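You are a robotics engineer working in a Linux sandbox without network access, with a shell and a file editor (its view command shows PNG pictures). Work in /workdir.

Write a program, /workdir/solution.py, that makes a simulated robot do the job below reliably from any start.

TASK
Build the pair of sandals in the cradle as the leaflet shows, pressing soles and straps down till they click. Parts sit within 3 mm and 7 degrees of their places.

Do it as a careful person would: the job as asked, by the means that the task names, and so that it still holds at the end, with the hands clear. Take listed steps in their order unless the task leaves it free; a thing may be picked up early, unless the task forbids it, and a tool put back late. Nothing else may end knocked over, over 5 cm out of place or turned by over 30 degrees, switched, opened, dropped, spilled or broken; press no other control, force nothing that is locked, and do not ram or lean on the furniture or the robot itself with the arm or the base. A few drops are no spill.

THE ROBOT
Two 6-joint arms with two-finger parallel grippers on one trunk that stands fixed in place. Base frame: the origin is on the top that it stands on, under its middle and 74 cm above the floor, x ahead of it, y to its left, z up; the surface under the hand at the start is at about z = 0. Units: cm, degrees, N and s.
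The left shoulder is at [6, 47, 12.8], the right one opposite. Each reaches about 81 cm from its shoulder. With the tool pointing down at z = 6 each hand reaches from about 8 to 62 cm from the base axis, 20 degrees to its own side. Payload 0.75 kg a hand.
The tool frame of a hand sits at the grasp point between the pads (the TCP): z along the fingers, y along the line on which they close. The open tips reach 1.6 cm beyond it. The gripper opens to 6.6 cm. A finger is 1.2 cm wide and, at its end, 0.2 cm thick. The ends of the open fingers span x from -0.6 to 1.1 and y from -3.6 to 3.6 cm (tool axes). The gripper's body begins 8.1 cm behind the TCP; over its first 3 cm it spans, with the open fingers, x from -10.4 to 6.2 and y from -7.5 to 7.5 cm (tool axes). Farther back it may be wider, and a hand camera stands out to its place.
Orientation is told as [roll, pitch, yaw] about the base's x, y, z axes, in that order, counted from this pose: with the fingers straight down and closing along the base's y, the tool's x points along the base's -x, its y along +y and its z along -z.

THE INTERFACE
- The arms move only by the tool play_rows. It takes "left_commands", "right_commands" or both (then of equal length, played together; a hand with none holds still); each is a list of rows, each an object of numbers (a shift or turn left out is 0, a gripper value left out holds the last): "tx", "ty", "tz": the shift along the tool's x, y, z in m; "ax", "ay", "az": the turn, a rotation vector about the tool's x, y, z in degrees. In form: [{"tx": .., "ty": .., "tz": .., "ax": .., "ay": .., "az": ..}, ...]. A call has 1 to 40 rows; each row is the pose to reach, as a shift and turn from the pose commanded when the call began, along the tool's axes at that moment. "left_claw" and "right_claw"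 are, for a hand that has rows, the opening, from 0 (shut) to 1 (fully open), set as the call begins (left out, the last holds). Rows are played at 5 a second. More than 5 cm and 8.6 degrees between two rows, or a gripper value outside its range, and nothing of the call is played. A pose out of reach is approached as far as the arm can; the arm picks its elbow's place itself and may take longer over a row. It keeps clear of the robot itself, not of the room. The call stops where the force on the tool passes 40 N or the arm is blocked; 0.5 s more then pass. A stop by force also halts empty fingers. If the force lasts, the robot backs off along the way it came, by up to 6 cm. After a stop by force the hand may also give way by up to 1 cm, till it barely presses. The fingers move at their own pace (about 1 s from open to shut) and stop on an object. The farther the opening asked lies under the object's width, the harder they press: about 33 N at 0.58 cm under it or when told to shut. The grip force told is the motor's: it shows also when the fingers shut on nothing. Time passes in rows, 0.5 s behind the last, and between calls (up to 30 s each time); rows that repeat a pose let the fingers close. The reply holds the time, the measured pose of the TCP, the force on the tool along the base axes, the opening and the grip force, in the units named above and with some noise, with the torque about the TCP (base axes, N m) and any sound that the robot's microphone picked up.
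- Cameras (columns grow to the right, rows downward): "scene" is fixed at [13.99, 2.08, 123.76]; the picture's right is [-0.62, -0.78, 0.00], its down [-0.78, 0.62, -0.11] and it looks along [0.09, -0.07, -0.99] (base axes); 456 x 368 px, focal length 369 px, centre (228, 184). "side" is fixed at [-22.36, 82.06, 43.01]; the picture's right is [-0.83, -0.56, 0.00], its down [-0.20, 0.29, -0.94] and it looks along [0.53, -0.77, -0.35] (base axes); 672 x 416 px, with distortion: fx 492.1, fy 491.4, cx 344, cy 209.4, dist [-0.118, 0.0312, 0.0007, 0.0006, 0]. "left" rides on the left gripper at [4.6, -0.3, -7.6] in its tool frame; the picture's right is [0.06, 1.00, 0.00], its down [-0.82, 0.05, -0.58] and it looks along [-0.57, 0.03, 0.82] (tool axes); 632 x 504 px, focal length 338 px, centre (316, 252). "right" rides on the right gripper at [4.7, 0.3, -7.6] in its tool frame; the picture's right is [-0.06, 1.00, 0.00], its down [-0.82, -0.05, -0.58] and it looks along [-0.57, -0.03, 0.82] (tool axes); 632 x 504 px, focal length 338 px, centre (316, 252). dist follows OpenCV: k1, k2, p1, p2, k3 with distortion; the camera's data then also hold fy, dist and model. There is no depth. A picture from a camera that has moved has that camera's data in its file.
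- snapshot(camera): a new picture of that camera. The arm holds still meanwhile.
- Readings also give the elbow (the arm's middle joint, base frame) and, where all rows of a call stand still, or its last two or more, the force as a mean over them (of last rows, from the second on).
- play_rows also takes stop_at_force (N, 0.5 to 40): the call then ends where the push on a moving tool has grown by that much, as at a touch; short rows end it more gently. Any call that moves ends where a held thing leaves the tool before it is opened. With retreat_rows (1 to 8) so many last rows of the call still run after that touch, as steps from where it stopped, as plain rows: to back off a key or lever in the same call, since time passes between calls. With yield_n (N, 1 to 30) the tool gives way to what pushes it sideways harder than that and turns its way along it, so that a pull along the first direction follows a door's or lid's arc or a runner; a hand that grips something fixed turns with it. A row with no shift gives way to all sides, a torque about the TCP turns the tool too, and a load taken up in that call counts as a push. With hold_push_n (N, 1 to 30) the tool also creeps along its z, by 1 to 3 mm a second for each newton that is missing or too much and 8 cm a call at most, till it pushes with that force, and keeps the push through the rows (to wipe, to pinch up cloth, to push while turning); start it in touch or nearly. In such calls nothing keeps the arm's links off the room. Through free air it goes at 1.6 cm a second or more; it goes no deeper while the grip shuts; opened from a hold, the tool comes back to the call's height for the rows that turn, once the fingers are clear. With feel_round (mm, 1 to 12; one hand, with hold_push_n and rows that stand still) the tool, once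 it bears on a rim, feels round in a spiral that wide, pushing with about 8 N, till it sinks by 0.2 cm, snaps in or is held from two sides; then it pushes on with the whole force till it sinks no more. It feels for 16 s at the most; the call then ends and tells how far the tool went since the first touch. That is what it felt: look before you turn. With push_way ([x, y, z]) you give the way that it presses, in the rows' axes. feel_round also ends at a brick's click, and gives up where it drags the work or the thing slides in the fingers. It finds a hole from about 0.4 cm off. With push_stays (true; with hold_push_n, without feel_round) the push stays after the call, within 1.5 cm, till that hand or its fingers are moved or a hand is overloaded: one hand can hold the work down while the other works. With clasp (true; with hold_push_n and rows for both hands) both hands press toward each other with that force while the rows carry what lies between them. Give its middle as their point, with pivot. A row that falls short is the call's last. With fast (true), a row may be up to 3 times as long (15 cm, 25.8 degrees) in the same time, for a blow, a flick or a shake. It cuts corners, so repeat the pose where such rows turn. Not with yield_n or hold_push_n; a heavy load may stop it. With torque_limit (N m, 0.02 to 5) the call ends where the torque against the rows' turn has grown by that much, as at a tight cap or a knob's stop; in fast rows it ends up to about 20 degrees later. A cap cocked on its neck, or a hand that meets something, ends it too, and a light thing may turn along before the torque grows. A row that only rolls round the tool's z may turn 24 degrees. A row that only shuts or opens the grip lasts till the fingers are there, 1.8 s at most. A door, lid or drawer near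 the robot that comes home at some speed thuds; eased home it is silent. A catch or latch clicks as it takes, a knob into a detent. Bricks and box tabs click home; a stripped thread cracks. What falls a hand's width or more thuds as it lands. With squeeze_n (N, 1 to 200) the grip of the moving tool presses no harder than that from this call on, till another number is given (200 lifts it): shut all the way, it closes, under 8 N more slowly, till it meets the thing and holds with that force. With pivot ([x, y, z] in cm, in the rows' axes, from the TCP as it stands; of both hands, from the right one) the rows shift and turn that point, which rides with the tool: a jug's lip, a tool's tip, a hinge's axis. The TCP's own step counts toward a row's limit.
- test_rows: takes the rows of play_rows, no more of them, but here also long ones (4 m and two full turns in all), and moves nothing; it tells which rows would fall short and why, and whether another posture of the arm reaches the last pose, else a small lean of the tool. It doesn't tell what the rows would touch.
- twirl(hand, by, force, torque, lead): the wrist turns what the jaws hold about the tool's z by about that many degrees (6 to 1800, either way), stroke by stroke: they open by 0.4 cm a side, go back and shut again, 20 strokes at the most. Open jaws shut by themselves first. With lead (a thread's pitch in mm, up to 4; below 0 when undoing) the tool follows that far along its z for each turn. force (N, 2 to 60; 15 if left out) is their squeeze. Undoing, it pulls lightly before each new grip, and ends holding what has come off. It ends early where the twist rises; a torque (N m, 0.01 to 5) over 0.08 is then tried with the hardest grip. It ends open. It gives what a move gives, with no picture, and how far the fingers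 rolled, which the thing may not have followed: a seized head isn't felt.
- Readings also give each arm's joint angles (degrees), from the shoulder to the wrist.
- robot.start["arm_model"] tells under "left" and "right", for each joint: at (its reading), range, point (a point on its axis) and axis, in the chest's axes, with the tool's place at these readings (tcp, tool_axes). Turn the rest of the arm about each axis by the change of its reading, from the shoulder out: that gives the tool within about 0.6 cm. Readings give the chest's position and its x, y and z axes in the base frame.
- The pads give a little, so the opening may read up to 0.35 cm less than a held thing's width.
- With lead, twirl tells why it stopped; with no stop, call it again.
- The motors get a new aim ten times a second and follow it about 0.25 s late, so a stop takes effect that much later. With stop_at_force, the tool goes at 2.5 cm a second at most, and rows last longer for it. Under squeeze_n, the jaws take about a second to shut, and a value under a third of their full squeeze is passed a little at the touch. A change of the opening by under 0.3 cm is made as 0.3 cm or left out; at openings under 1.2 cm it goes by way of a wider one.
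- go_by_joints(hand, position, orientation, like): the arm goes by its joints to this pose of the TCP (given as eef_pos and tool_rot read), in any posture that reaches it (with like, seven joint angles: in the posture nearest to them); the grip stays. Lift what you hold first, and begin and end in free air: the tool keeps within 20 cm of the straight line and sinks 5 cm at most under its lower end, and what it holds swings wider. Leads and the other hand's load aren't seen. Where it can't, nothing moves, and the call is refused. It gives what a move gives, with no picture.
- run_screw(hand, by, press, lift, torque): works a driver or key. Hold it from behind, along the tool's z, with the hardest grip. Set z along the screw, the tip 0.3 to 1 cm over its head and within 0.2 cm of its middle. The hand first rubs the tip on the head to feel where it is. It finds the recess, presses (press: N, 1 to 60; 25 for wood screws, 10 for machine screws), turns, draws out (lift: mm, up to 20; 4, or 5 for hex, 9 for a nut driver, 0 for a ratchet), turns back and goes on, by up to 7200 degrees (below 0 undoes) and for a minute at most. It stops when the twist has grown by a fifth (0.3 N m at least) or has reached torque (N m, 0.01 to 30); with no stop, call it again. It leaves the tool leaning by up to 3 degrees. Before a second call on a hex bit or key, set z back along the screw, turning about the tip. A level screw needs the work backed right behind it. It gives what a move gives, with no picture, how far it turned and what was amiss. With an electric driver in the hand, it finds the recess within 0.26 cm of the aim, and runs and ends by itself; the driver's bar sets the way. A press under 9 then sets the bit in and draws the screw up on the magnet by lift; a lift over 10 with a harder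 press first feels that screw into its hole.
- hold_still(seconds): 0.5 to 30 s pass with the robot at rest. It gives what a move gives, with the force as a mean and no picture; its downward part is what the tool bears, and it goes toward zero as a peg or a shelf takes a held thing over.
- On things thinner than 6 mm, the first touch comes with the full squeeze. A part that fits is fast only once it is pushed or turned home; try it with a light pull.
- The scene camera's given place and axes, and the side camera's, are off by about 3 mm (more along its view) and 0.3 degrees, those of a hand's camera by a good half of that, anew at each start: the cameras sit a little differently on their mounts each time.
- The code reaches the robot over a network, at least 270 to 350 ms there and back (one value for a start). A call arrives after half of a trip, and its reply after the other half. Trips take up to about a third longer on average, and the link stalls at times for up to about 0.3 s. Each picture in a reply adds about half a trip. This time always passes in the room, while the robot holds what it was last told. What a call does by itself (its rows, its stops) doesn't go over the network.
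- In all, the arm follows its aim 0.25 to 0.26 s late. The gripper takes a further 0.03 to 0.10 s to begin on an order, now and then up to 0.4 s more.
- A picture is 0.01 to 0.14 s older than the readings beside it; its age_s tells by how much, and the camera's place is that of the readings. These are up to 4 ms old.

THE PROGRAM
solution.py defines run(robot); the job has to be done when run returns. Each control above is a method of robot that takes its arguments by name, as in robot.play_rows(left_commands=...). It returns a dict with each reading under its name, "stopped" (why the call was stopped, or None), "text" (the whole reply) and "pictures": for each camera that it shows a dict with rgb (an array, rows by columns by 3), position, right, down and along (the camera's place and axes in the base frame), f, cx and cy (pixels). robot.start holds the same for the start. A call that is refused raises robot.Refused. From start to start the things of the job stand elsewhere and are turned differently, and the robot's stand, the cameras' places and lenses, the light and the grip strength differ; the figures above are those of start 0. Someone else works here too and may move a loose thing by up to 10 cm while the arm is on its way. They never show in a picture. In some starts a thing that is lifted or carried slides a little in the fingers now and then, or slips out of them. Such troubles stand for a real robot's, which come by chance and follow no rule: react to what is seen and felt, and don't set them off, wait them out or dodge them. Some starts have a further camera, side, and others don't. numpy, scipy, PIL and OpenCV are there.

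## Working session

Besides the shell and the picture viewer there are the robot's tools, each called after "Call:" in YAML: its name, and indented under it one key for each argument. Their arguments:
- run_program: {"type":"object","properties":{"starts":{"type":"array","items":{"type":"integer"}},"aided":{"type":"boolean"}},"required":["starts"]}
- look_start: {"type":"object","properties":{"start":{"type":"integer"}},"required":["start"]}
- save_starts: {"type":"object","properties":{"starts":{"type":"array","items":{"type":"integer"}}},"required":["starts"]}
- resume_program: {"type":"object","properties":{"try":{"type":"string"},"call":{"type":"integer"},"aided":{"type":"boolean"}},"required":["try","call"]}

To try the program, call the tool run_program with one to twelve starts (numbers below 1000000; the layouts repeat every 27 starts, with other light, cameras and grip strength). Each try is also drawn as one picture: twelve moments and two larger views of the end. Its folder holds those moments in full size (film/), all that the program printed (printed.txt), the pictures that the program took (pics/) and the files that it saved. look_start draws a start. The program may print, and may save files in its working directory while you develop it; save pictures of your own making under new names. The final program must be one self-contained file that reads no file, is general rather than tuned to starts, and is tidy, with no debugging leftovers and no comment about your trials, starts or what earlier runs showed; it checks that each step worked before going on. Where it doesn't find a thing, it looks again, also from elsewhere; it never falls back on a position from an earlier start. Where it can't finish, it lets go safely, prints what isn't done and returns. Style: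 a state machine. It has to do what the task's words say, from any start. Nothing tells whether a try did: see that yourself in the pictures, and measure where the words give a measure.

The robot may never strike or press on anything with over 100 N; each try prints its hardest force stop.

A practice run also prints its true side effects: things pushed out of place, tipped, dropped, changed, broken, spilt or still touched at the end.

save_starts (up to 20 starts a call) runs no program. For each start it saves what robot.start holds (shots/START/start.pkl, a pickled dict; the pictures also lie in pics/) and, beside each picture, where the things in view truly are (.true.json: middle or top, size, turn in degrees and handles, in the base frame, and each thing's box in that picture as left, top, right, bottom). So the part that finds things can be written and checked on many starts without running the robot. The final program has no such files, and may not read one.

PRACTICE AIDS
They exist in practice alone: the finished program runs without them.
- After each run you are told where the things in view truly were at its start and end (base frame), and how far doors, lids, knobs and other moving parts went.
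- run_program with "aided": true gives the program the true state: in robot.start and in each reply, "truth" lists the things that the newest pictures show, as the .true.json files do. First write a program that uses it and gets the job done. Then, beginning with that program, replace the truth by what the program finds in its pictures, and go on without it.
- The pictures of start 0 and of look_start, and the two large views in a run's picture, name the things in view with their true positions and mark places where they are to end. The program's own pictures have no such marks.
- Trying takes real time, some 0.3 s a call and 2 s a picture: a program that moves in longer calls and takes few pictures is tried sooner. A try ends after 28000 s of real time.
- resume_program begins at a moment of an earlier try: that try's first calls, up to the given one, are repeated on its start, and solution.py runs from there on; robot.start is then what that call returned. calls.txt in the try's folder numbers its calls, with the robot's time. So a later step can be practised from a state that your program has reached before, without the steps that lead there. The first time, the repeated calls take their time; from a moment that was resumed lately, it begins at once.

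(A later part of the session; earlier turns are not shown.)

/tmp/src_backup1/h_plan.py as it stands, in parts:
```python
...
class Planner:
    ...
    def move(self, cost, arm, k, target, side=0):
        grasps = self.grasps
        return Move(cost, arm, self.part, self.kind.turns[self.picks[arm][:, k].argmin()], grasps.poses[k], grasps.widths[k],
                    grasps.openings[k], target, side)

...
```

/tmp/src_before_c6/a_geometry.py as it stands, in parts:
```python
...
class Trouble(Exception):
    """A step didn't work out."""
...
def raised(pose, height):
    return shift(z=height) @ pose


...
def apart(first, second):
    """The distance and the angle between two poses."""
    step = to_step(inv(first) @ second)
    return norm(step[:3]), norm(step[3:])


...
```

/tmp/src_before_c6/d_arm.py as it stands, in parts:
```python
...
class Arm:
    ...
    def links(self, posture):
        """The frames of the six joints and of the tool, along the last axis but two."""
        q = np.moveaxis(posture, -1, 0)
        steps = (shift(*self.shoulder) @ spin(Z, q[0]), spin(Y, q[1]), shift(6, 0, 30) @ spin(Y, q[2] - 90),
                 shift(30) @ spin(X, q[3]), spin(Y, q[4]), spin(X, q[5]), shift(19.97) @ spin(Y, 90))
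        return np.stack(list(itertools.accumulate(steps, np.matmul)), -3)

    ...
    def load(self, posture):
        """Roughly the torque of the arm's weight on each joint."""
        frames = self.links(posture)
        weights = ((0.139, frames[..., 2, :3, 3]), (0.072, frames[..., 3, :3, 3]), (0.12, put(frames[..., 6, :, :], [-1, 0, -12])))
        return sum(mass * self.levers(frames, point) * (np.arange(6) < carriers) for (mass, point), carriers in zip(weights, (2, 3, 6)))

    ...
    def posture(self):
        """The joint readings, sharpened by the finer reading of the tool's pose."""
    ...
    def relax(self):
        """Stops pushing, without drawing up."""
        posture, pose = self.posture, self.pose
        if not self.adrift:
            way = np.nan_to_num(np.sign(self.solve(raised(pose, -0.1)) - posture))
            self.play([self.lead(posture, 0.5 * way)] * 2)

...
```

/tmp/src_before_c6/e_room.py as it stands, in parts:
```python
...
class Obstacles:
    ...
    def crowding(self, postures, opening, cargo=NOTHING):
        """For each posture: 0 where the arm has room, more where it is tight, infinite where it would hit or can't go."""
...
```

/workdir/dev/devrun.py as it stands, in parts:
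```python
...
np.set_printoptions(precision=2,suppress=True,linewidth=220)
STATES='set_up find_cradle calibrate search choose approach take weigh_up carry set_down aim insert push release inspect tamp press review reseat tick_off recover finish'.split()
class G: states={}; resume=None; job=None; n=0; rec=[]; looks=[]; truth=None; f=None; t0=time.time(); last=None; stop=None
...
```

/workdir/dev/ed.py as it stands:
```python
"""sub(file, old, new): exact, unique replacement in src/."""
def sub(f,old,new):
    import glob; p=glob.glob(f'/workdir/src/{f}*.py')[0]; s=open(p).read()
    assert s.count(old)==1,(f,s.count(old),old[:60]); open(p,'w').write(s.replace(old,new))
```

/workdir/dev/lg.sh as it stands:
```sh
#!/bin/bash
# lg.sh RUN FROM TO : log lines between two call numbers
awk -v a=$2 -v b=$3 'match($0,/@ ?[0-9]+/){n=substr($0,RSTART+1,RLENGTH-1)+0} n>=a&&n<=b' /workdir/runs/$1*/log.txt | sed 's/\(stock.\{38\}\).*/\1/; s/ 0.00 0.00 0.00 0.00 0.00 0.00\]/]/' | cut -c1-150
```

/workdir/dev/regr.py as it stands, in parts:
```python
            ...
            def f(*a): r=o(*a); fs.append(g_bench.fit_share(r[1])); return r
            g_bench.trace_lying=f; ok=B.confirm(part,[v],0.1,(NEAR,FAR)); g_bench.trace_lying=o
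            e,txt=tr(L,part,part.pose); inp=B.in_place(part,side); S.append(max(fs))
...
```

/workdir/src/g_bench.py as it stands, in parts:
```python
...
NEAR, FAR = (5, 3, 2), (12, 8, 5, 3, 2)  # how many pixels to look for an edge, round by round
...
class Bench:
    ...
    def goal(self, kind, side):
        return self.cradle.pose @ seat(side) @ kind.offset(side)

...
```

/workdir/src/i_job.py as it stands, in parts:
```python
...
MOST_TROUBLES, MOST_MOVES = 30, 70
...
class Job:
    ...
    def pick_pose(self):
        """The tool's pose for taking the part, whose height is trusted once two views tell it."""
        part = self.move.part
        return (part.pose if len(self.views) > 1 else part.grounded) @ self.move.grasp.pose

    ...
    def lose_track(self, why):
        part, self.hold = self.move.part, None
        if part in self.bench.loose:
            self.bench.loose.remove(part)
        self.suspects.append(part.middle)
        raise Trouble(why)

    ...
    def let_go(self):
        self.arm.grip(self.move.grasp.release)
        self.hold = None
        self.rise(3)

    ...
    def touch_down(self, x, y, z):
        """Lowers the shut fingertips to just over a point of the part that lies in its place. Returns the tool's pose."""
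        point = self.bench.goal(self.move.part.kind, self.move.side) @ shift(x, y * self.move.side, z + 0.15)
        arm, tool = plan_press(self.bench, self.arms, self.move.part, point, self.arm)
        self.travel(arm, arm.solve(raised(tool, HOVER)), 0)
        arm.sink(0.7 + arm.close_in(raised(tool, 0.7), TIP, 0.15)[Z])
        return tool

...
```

View /workdir/pics/a.png

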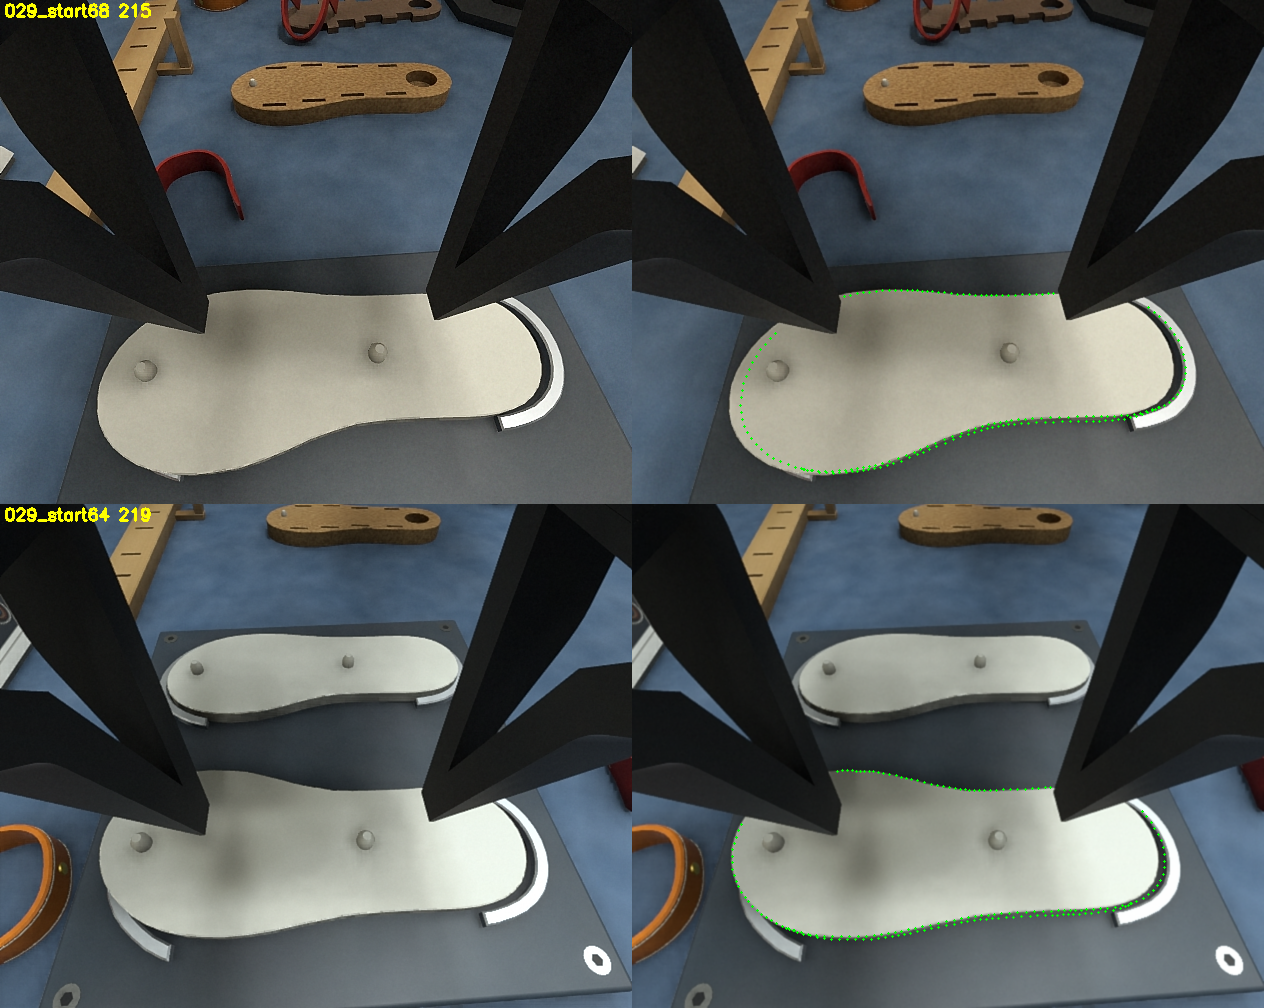

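```bash
cd /workdir; cat > /tmp/e1.py <<'EOF'
import sys; sys.path[:0]=['/workdir/dev']
from ed import sub
sub('g_','''            if fitted + lenience > (0.5 if painted > 0.8 and not part.kind.handed else 0.66) and painted > 0.5:
                found.append((fitted - 0.08 * len(found), pose))
                if fitted > 0.75:
                    break
''','''            if fitted + lenience > (0.5 if painted > 0.8 and not part.kind.handed else 0.66) and painted > 0.5:
                found.append((fitted, pose))
                if fitted > 0.8 or not part.kind.handed:
                    break
''')
sub('i_','''[view], 0.1, (NEAR, FAR))''','''[view], 0 if part.kind.handed else 0.1, (NEAR, FAR))''')
EOF
python3 /tmp/e1.py; sed -i 's/ok=B.confirm(part,\[v\],0.1,(NEAR,FAR))/ok=B.confirm(part,[v],0 if part.kind.handed else 0.1,(NEAR,FAR))/' dev/regr.py
cd dev; (timeout 550 python3 regr.py inspect $(ls ../runs | grep '^02[69]') > /tmp/r1.txt 2>&1 &  timeout 550 python3 regr.py inspect $(ls ../runs | grep '^02[578]') > /tmp/r2.txt 2>&1; wait); cat /tmp/r1.txt /tmp/r2.txt | grep -v ' [0-9]*s$' | cut -c1-190
(timeout 500 python3 regr.py confirm $(ls ../runs | grep '^029' | grep -v 68) > /tmp/r1.txt 2>&1 &  timeout 500 python3 regr.py confirm $(ls ../runs | grep '^028') > /tmp/r2.txt 2>&1; wait); cat /tmp/r1.txt /tmp/r2.txt | grep -E 'sole|footbed| [0-9]*s$' | cut -c1-190
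```

```text
026_start35 122 outsole True True [0.72 0.78 0.78] [0.03 0.1  0.02] d=[0.03 0.07 0.01] tilt 0.0/0 -> next approach
026_start35 171 outsole True True [0.7  0.67 0.67] [0.14 0.03 0.01] d=[-0.18  0.11 -0.01] tilt 0.0/0 -> next inspect
026_start35 180 outsole True True [0.7  0.67 0.67] [0.04 0.08 0.01] d=[-0.06  0.11  0.  ] tilt 0.0/0 -> next approach
026_start39 177 outsole True True [0.78 0.79 0.8 ] [0.15 0.08 0.01] d=[-0.52 -0.03 -0.  ] tilt 0.0/0 -> next approach
026_start41 145 outsole True True [0.78 0.79 0.79] [0.14 0.07 0.27] d=[-0.41  0.1  -0.07] tilt 1.9/0 -> next inspect
026_start41 154 outsole True False [0.66 0.73 0.72] [0.16 0.1  0.45] d=[-0.17  0.14  0.03] tilt 3.7/0 -> next approach
029_start64 219 outsole False True [0.45 0.62 0.62] [0. 0. 0.] d=[-0.25  0.56 -0.3 ] tilt 0.0/2 -> next approach
029_start66 156 outsole True True [0.78 0.77 0.77] [0.05 0.09 0.04] d=[-0.37  0.02  0.04] tilt 0.0/0 -> next approach
029_start66 502 footbed True True [0.68 0.85] [0.14 0.09 0.06] d=[-0.28  0.1  -0.08] tilt 0.1/0 -> next approach
029_start68 215 outsole False True [0.48 0.56 0.45] [0. 0. 0.] d=[-1.09 -0.   -0.3 ] tilt 0.0/2 -> next approach
029_start68 3306 cork midsole True False [0.49 0.51 0.95] [0.13 0.39 1.5 ] d=[-0.53  0.22  0.07] tilt 16.8/17 -> next search
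029_start68 3421 cork midsole True False [0.43 0.48 0.95] [0.34 0.36 1.5 ] d=[-0.53  0.14  0.05] tilt 16.8/17 -> next search
029_start68 3534 cork midsole True False [0.49 0.54 0.96] [0.23 0.4  1.49] d=[-0.46  0.1   0.02] tilt 16.9/17 -> next approach
029_start68 3640 the cradle doesn't look as it should
029_start70 205 outsole True True [0.78 0.81] [0.03 0.09 0.12] d=[-0.33 -0.03  0.11] tilt 0.0/0 -> next approach
Traceback (most recent call last):
  File "/workdir/dev/regr.py", line 43, in <module>
    print(run,len(S),np.percentile(S,[10,50,90]),f'{time.time()-t0:.0f}s')
                     ~~~~~~~~~~~~~^^^^^^^^^^^^^^
IndexError: index -1 is out of bounds for axis 0 with size 0
029_start63 46 [0.8  0.88 0.96] 17s
029_start64 244 approach cork midsole False 0.09 moved [0. 0.] d=[ 1.11 10.1   0.09] tilt 0.0/0
029_start64 54 [0.79 0.88 0.96] 20s
029_start65 351 take footbed False 0.06 moved [0. 0.] d=[-0.06 -5.22 -0.06] tilt 0.1/0
029_start65 63 [0.74 0.85 0.95] 22s
029_start66 54 [0.7  0.83 0.95] 16s
029_start67 67 [0.73 0.87 0.95] 26s
029_start69 47 [0.74 0.86 0.96] 18s
029_start70 58 [0.79 0.89 0.96] 20s
029_start71 313 approach footbed False 0.06 moved [0. 0.] d=[ 7.19  1.06 -0.2 ] tilt 0.1/0
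029_start71 76 [0.74 0.87 0.95] 27s
029_start72 48 [0.82 0.87 0.95] 8s
028_start28 127 approach outsole False 0.07 moved [0. 0.] d=[ 5.79  1.15 -0.08] tilt 0.0/0
028_start28 59 [0.76 0.87 0.94] 20s
028_start54 309 take footbed False 0.06 moved [0. 0.] d=[-3.08  7.47 -0.18] tilt 0.0/0
028_start54 46 [0.75 0.85 0.96] 18s
028_start56 28 [0.74 0.92 0.96] 11s
028_start57 48 [0.79 0.89 0.96] 17s
028_start59 153 take cork midsole False 0.11 moved [0. 0.] d=[ 3.2   5.55 -0.07] tilt 0.0/0
028_start59 60 [0.64 0.84 0.95] 21s
028_start60 56 [0.8  0.89 0.96] 20s
028_start61 52 [0.79 0.87 0.96] 16s
028_start62 142 [0.81 0.86 0.9 ] 49s
```

```bash
cd /workdir; dev/lg.sh 029_start69 660 900 | head -90; for f in runs/02[5-9]*/log.txt; do awk '/^  [a-z_]+ @/{st=$1} st=="press"&&/sink/{gsub(/[\[\]]/,""); printf "%.2f\n",$3+$7}' $f; done | sort -n | awk '{a[NR]=$1} END{print NR; for(i=1;i<=20;i++) printf "%s ",a[int(NR*i/20)]; print ""}'
```

```text
  weigh_up @665 1053s
    held 666 [-0.01 -0.01 -0.05 0.11 1.40 -0.03] [206 185] sq -0.000 op 4.26 truth d=[0.66 -0.03 -0.17] yaw -80.0 tilt 178
    to heel strap -1 at [31 -24 5] c4.5 right w4.3+1.8 b-134 q [12 3 130 58 62 -122] > [9 21 120 57 78 38] ASIDE [31 -24 2]
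INJECTED drop 669 heel strap [31.8 -26.8 7.5]
TROUBLE 669 carry held thing left the tool (injected)
  recover @669 1066s
  weigh_up @671 1067s
TROUBLE 672 weigh_up the heel strap isn't in the fingers
  recover @672 1068s
  search @675 1071s
    confirm 682 False moved [0.00 0.00 0.00] 0.0 [160  91] truth d=[0.39 -11.36 0.12] yaw 1.0 tilt 0
    stock 3 views: 1 loose 15 built; heel strap
  approach @682 1083s
MOVE heel strap -1 at [31 -25 3] c6.5 right w4.3+1.8 b-135 q [9 5 137 65 56 50] > [72 23 116 -48 82 142] ASIDE [31 -24 2]
    confirm 685 True moved [0.09 0.06 -0.05] 0.2 [256 228] truth d=[0.56 0.11 -0.08] yaw -87.0 tilt 179
  take @685 1088s
    close_in 3 [-0.07 0.02 0.06] rot [0.0 0.1 0.0]
    confirm 689 True moved [0.00 -0.01 0.03] 0.2 [430 380] truth d=[0.56 0.10 -0.05] yaw -87.0 tilt 179
    sink 690 1.67 went [0.02 -0.10 -1.70] F [1.4, 0.0, 3.0] 
  weigh_up @692 1096s
    held 693 [0.19 0.01 -0.06 -0.46 -1.80 1.05] [186 173] sq 0.000 op 4.26 truth d=[0.69 0.08 0.05] yaw -87.0 tilt 178
    to heel strap -1 at [31 -25 5] c4.5 right w4.3+1.8 b-133 q [9 -0 136 61 59 57] > [71 21 116 -47 81 140] ASIDE [31 -24 2]
  set_down @695 1110s
    held 696 [0.01 0.00 -0.01 0.06 -0.12 -0.05] [186 172] sq -0.000 op 4.26 truth d=[0.54 0.18 0.02] yaw 141.0 tilt 78
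    close_in 3 [-0.00 -0.08 -0.00] rot [0.0 -0.1 0.1]
    sink 700 1.00 went [-0.01 -0.04 -0.99] F [-0.5, 1.1, 2.1] 
  approach @703 1121s
MOVE heel strap -1 at [31 -24 2] c0.4 right w4.3+1.8 b-8 q [23 15 112 37 77 -132] > [54 25 84 10 79 54] 
    confirm 707 True moved [-0.33 0.67 -1.31] 8.4 [120  90] truth d=[0.97 -0.23 0.02] yaw 138.0 tilt 45
  approach @707 1128s
MOVE heel strap -1 at [31 -23 1] c0.5 right w4.3+1.8 b-8 q [28 13 115 33 68 -125] > [54 25 84 10 79 54] 
    confirm 709 True moved [-0.38 0.30 0.01] 8.9 [133 128] truth d=[0.59 0.07 0.03] yaw 138.0 tilt 45
  approach @709 1130s
MOVE heel strap -1 at [30 -23 1] c0.5 right w4.3+1.8 b-8 q [23 18 113 39 74 47] > [55 24 85 10 78 -125] 
    confirm 712 True moved [-0.09 0.04 -0.11] 0.6 [253 231] truth d=[0.50 0.11 -0.08] yaw 138.0 tilt 45
  take @712 1135s
    close_in 3 [0.03 0.07 -0.00] rot [0.1 -0.3 0.1]
    confirm 716 True moved [-0.01 0.01 0.01] 0.0 [505 447] truth d=[0.49 0.12 -0.07] yaw 138.0 tilt 45
    sink 717 1.62 went [0.03 -0.01 -1.57] F [0.2, 0.9, 2.5] 
  weigh_up @719 1143s
    held 720 [-0.04 -0.00 -0.08 0.11 1.71 -0.12] [217 186] sq 0.000 op 4.29 truth d=[0.54 0.17 -0.04] yaw 138.0 tilt 45
INJECTED drop 725 heel strap [26.3 -15.9 12.6]
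TROUBLE 725 carry held thing left the tool (injected)
  recover @725 1158s
  weigh_up @727 1159s
TROUBLE 728 weigh_up the heel strap isn't in the fingers
  recover @728 1160s
  search @731 1162s
    confirm 739 False moved [0.00 0.00 0.00] 0.0 [439 193] truth d=[0.39 -11.36 0.12] yaw 1.0 tilt 0
    stock 3 views: 1 loose 15 built; heel strap
  approach @739 1179s
MOVE heel strap -1 at [14 -20 3] c13.3 right w0.3+1.8 b-135 q [54 -21 163 112 20 -126] > [44 25 114 40 92 28] ASIDE [13 -18 2]
TROUBLE 740 approach the right arm finds no free way
  recover @740 1186s
  search @743 1189s
    confirm 750 False moved [0.00 0.00 0.00] 0.0 [373 331] truth d=[0.39 -11.36 0.12] yaw 1.0 tilt 0
    stock 3 views: 1 loose 15 built; heel strap
  approach @750 1201s
MOVE heel strap -1 at [14 -20 3] c13.3 right w0.3+1.8 b-135 q [54 -21 163 112 20 -126] > [44 25 114 40 92 28] ASIDE [13 -18 2]
TROUBLE 750 approach the right arm finds no free way
  recover @750 1206s
  search @753 1213s
    confirm 760 False moved [0.00 0.00 0.00] 0.0 [146  72] truth d=[0.39 -11.36 0.12] yaw 1.0 tilt 0
    stock 3 views: 1 loose 15 built; heel strap
  approach @760 1225s
MOVE heel strap -1 at [14 -20 3] c13.3 right w0.3+1.8 b-135 q [54 -21 163 112 20 -126] > [44 25 114 40 92 28] ASIDE [13 -18 2]
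TROUBLE 760 approach the right arm finds no free way
  recover @760 1228s
  search @763 1233s
    confirm 770 False moved [0.00 0.00 0.00] 0.0 [140  88] truth d=[0.39 -11.36 0.12] yaw 1.0 tilt 0
    stock 3 views: 1 loose 15 built; heel strap
  approach @770 1244s
MOVE heel strap -1 at [14 -20 3] c13.3 right w0.3+1.8 b-135 q [54 -21 163 112 20 -126] > [44 25 114 40 92 28] ASIDE [13 -18 2]
TROUBLE 770 approach the right arm finds no free way
  recover @770 1247s
  search @773 1251s
    confirm 780 False moved [0.00 0.00 0.00] 0.0 [140  88] truth d=[0.39 -11.36 0.12] yaw 1.0 tilt 0
    stock 3 views: 1 loose 15 built; heel strap
  approach @780 1263s
MOVE heel strap -1 at [14 -20 3] c13.3 right w0.3+1.8 b-135 q [54 -21 163 112 20 -126] > [44 25 114 40 92 28] ASIDE [13 -18 2]
TROUBLE 780 approach the right arm finds no free way
  recover @780 1266s
  search @783 1271s
    confirm 790 False moved [0.00 0.00 0.00] 0.0 [105  53] truth d=[0.39 -11.36 0.12] yaw 1.0 tilt 0
    stock 3 views: 1 loose 15 built; heel strap
  approach @790 1283s
MOVE heel strap -1 at [14 -20 3] c13.3 right w0.3+1.8 b-135 q [54 -21 163 112 20 -126] > [44 25 114 40 92 28] ASIDE [13 -18 2]
TROUBLE 790 approach the right arm finds no free way
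  recover @790 1286s
  search @793 1291s
183
-0.07 -0.05 -0.04 -0.02 -0.01 0.00 0.02 0.03 0.03 0.05 0.06 0.07 0.09 0.12 0.13 0.15 0.18 0.21 0.28 0.85 
```

```bash
cd /workdir; cat > /tmp/e1.py <<'EOF'
import sys; sys.path[:0]=['/workdir/dev']
from ed import sub
sub('i_','''[view], 0 if part.kind.handed else 0.1, (NEAR, FAR))''','''[view], 0.07, (NEAR, FAR))''')
# B
sub('i_','''                self.troubles.append(str(trouble))
                if len(self.troubles) > MOST_TROUBLES + 3:
''','''                self.troubles.append(str(trouble))
                if state in (self.approach, self.take):
                    self.bench.fumbles.append(self.pick_pose())
                if len(self.troubles) > MOST_TROUBLES + 3:
''')
sub('i_','''            self.bench.fumbles.append(self.pick_pose())
            self.lose_track(f"the fingers didn't''','''            self.lose_track(f"the fingers didn't''')
sub('e_r','''        hit |= bumped | (bulk[..., Z] < 1).any(-1)
        for link, axis, radius in ((1, Z, 6), (2, X, 3.5)):
            local = put(inv(links[:, link]) @ tools, BODY_SKIN[BODY_SKIN[:, Z] > -14])
            local[..., axis] -= local[..., axis].clip(0, 30)
            hit |= ((local ** 2).sum(-1) < radius ** 2).any(-1)
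''','''        hit |= bumped | (bulk[..., Z] < 1).any(-1) | folded(links, tools)
''')
sub('e_r','''def stand_off(''','''def folded(links, tools):
    """Whether the gripper comes too near its own upper arm or forearm."""
    hits = []
    for link, axis, radius in ((1, Z, 6), (2, X, 3.5)):
        local = put(inv(links[:, link]) @ tools, BODY_SKIN[BODY_SKIN[:, Z] > -14])
        local[..., axis] -= local[..., axis].clip(0, 30)
        hits.append(((local ** 2).sum(-1) < radius ** 2).any(-1))
    return np.any(hits, 0)


def stand_off(''')
sub('e_r','''            cost[k] += np.minimum(self.crowding(posture[k], opening[k]), most)
        return cost.reshape(shape)''','''            cost[k] += np.minimum(self.crowding(posture[k], opening[k]), most)
        k = np.flatnonzero(np.isfinite(cost))
        cost[k[folded(self.arm.links(postures[1, k]), raised(tools[k], HOVER))]] = np.inf
        return cost.reshape(shape)''')
# C
sub('i_','''        distance, angle = apart(before, self.pick_pose())
        return distance < 0.8 and angle < 8
''','''        suits = np.all(apart(before, self.pick_pose()) < np.array([0.8, 8]) * max(1, 0.4 + 0.3 * self.replans))
        self.replans += not suits
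        return suits
''')
sub('i_','''        self.tamped = False  # whether''','''        self.replans = 0  # how often a closer look has upset the plan for taking it
        self.tamped = False  # whether''')
sub('i_','''        self.attempts, self.doubts, self.tamped, self.clicks = 0, 0, False, self.link.clicks
''','''        self.attempts = self.doubts = self.replans = 0
        self.tamped, self.clicks = False, self.link.clicks
''')
# A
sub('i_','''MOST_TROUBLES, MOST_MOVES = 30, 70''','''MOST_TROUBLES, MOST_MOVES, MOST_ATTEMPTS = 30, 70, 5''')
sub('i_''','''self.attempts < 6 else None''','''self.attempts <= MOST_ATTEMPTS else None''')
sub('i_','''        arm.relax()
        self.let_go()
        return self.choose
''','''        arm.relax()
        self.let_go()
        return self.reconsider if self.attempts > MOST_ATTEMPTS else self.choose

    def reconsider(self):
        """Looks for what keeps a part out of its place, and doubts the part under it if no click vouches for that."""
        under = [part for part in self.bench.built if part.side == self.move.side]
        if under and not under[-1].kind.clicks:
            self.bench.built.remove(under[-1])
        self.suspects.append(self.bench.goal(self.move.part.kind, self.move.side)[:3, 3])
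        raise Trouble(f"the {self.move.part.kind.name} doesn't go into its place")
''')
sub('i_','''                self.touch_down(*point)
                self.press_down''','''                tool = self.touch_down(*point)
                if (put(self.arm.pose, TIP) - put(tool, TIP))[Z] > 0.55:
                    self.tamped = True
                    self.lose_track(f"the {kind.name} stands too high to be pressed home")
                self.press_down''')
EOF
python3 /tmp/e1.py; sed -i 's/ok=B.confirm(part,\[v\],0 if part.kind.handed else 0.1,(NEAR,FAR))/ok=B.confirm(part,[v],0.07,(NEAR,FAR))/' dev/regr.py; grep -n "tamped" src/i_job.py; cat dev/plan.py | head -40; cat dev/stub_drop.py
```

```text
23:        self.tamped = False  # whether the part at hand has been tamped since it was let go
156:        for part, side in itertools.product(parts, (1, -1)) if not (self.presses or self.tamped) else ():
223:        self.tamped, self.clicks = False, self.link.clicks
372:        if not (part.kind.clicks or self.tamped):
389:        self.tamped = True
403:                    self.tamped = True
419:        self.clicks, self.presses, self.tamped = self.link.clicks, 0, False
import sys; sys.path.insert(0,'/workdir/dev'); sys.path.insert(0,'/workdir/src')
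import pickle,time
from h_plan import *
np.set_printoptions(precision=0,suppress=True,linewidth=220)
def bench_of(s):
    E,P=pickle.load(open('/workdir/dev/cals.pkl','rb'))[s]; arms=[Hand(None,'left'),Hand(None,'right')]
    for a,e in zip(arms,E): a.errors=e
    B=Bench([Thing(sh,p) for sh,p in zip((CRADLE,RACKS[1],RACKS[-1],LEAFLET),P)])
    B.loose=[Thing(KINDS[k].shapes[sd],p,KINDS[k],sd) for k,sd,p in pickle.load(open('/workdir/dev/stocks.pkl','rb'))[s]]
    return B,arms
def desc(m):
    if not m: return '-'
    g=m.grasp; q0,q1=m.arm.solve(np.array([m.part.pose@g.pose,m.target@g.pose])); z=g.pose[:3,2]
    f=lambda v:','.join(f'{x:.0f}' for x in v)
    return f"{m.part.kind.name[:8]:8}{m.side:2} at {f(m.part.middle)} c{m.cost:.1f} {m.arm.hand[0]} w{g.width:.1f}+{g.opening-g.width:.1f} b{np.degrees(np.arctan2(z[0],-z[2])):.0f} q {f(q0)} > {f(q1)} {'' if m.builds else 'ASIDE '+f(put(m.target,m.part.shape.middle))}"
if __name__=='__main__':
  for s in eval(sys.argv[1]):
    B,arms=bench_of(s); print('start',s); n=0; T0=time.time()
    for kind in KINDS:
        while B.of(kind,B.loose):
            part=B.of(kind,B.loose)[0]; t0=time.time(); m=next_move(B,arms,part); n+=1
            if len(sys.argv)>2 or not m or m.cost>5.5 or not m.builds: print('  ',desc(m),round(time.time()-t0,1))
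            if not m or part.moves>3: print('   FAIL',kind.name,part.middle); B.loose.remove(part); continue
            m.part.pose=m.target; m.part.moves+=1
            if m.builds: B.loose.remove(part); part.side=m.side; B.built.append(part)
    print('  moves',n,round(time.time()-T0))
import sys,os; sys.path.insert(0,'/workdir/dev')
import devrun
from devrun import run
devrun.G.stop=lambda j,name: len(j.troubles)>24
n=int(os.getcwd().split('start')[-1])
devrun.G.drop={'heel strap':0.45} if n%2 else {k.name:0.4 for k in devrun.KINDS[:4]}; devrun.G.most=5
```

```bash
cd /workdir; cat > /tmp/e1.py <<'EOF'
import sys; sys.path[:0]=['/workdir/dev']
from ed import sub
sub('i_','''                    self.tamped = True
                    self.lose_track(f"the {kind.name} stands''','''                    self.presses += 1
                    self.lose_track(f"the {kind.name} stands''')
sub('i_','''        raise Trouble(f"the {self.move.part.kind.name} doesn't go into its place")
''','''        self.troubles.append(f"the {self.move.part.kind.name} doesn't go into its place")
        return self.search
''')
EOF
python3 /tmp/e1.py; sed -i 's/press review reseat tick_off/press reconsider tick_off/' dev/devrun.py
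cd dev; (timeout 560 python3 plan.py 'range(0,14)' > /tmp/p1.txt 2>&1 & timeout 560 python3 plan.py 'range(14,27)' > /tmp/p2.txt 2>&1; wait); cat /tmp/p1.txt /tmp/p2.txt | grep -E 'start|moves|FAIL|Error' | paste -sd' ' | fold -w 200
```

```text
    B,arms=bench_of(s); print('start',s); n=0; T0=time.time() KeyError: 0 start 14   moves 20 60 start 15   moves 18 59 start 16   moves 23 104     B,arms=bench_of(s); print('start',s); n=0; T0=time.t
ime() KeyError: 17
```

```bash
cd /workdir/dev; python3 -c "
import pickle; print(sorted(pickle.load(open('cals.pkl','rb'))), sorted(pickle.load(open('stocks.pkl','rb'))))"; cat /tmp/p2.txt | cut -c1-150 | head -60
```

```text
[1, 3, 5, 8, 12, 14, 15, 16, 23] [1, 3, 5, 8, 12, 14, 15, 16, 23]
start 14
   heel cus 1 at 56,36,1 c12.5 l w2.3+1.8 b-0 q -11,38,71,-2,69,29 > -65,30,80,-2,69,-5  29.9
   heel cus-1 at 25,-57,1 c12.8 r w2.3+1.8 b-8 q -12,-11,147,-22,45,-74 > 63,32,79,-1,83,3  26.9
   heel str-1 at 31,-42,1 c0.0 r w4.3+1.8 b-8 q 32,17,118,-26,82,-26 > 23,8,128,43,57,55 ASIDE 28,-24,1 0.5
   toe stra 1 at 25,49,1 c4.1 l w5.5+1.1 b120 q -23,-3,146,26,57,37 > -63,17,116,24,66,42 ASIDE 28,24,1 0.2
   middle s 1 at 15,33,1 c4.4 l w5.3+1.3 b135 q -90,8,139,22,72,-160 > -89,11,134,58,52,-135 ASIDE 22,18,1 0.3
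   ankle st 1 at 47,3,1 c3.4 l w0.3+1.8 b90 q -45,53,45,-3,81,107 > -48,21,103,-3,55,-38 ASIDE 34,18,1 0.2
  moves 20 60
start 15
   heel cus 1 at 62,19,1 c13.1 l w2.3+1.8 b-3 q -23,44,67,-17,44,-142 > -77,21,102,37,43,105  25.9
   heel cus-1 at 60,-40,1 c12.5 r w2.3+1.8 b0 q 6,45,59,3,78,-142 > 61,22,94,3,67,-70  30.8
   toe stra-1 at 36,-46,1 c1.6 r w0.3+1.8 b90 q -2,10,119,12,59,39 > 41,16,111,3,56,23 ASIDE 34,-24,1 0.3
   heel str-1 at 27,-54,1 c2.5 r w4.3+1.8 b-75 q 7,5,134,-22,66,-36 > 30,29,94,18,86,26 ASIDE 31,-24,1 0.3
  moves 18 59
start 16
   heel cus-1 at 34,-49,1 c12.5 r w2.3+1.8 b-0 q -3,-0,132,-2,46,-120 > 64,22,95,-2,62,4  28.8
   heel cus 1 at 19,48,1 c23.9 l w1.6+0.8 b90 q -27,4,145,19,71,-163 > -67,8,125,0,65,4 ASIDE 16,24,1 45.0
   heel cus 1 at 16,24,1 c13.4 l w2.3+1.8 b151 q -37,12,131,-38,68,149 > -47,26,104,-63,54,-64  27.3
   heel str-1 at 27,-43,1 c1.2 r w4.3+1.8 b-60 q 1,-6,136,8,61,-8 > 57,8,119,-18,59,-54 ASIDE 28,-24,1 0.2
   ankle st 1 at 36,29,2 c1.3 l w4.6+1.8 b54 q -42,32,92,18,88,28 > -46,3,143,-61,41,-55 ASIDE 16,18,1 0.3
   toe stra 1 at 29,42,1 c4.1 l w5.5+1.1 b120 q -10,16,118,-1,76,1 > -54,13,123,31,62,48 ASIDE 31,30,1 0.2
   toe stra-1 at 42,-52,1 c4.4 r w5.5+1.1 b90 q -6,12,117,-2,49,-146 > 10,3,131,-2,45,50 ASIDE 34,-42,1 0.3
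   middle s-1 at 52,-35,1 c4.4 r w5.3+1.3 b90 q 15,31,85,-2,62,-4 > 19,-2,136,-2,44,-41 ASIDE 31,-39,1 0.2
   ankle st-1 at 63,-33,1 c3.3 r w0.3+1.8 b104 q 10,48,55,6,62,149 > 20,42,67,-17,66,-99 ASIDE 61,-33,1 0.1
  moves 23 104
Traceback (most recent call last):
  File "/workdir/dev/plan.py", line 18, in <module>
    B,arms=bench_of(s); print('start',s); n=0; T0=time.time()
           ~~~~~~~~^^^
  File "/workdir/dev/plan.py", line 6, in bench_of
    E,P=pickle.load(open('/workdir/dev/cals.pkl','rb'))[s]; arms=[Hand(None,'left'),Hand(None,'right')]
        ~~~~~~~~~~~~~~~~~~~~~~~~~~~~~~~~~~~~~~~~~~~~~~~^^^
KeyError: 17
```

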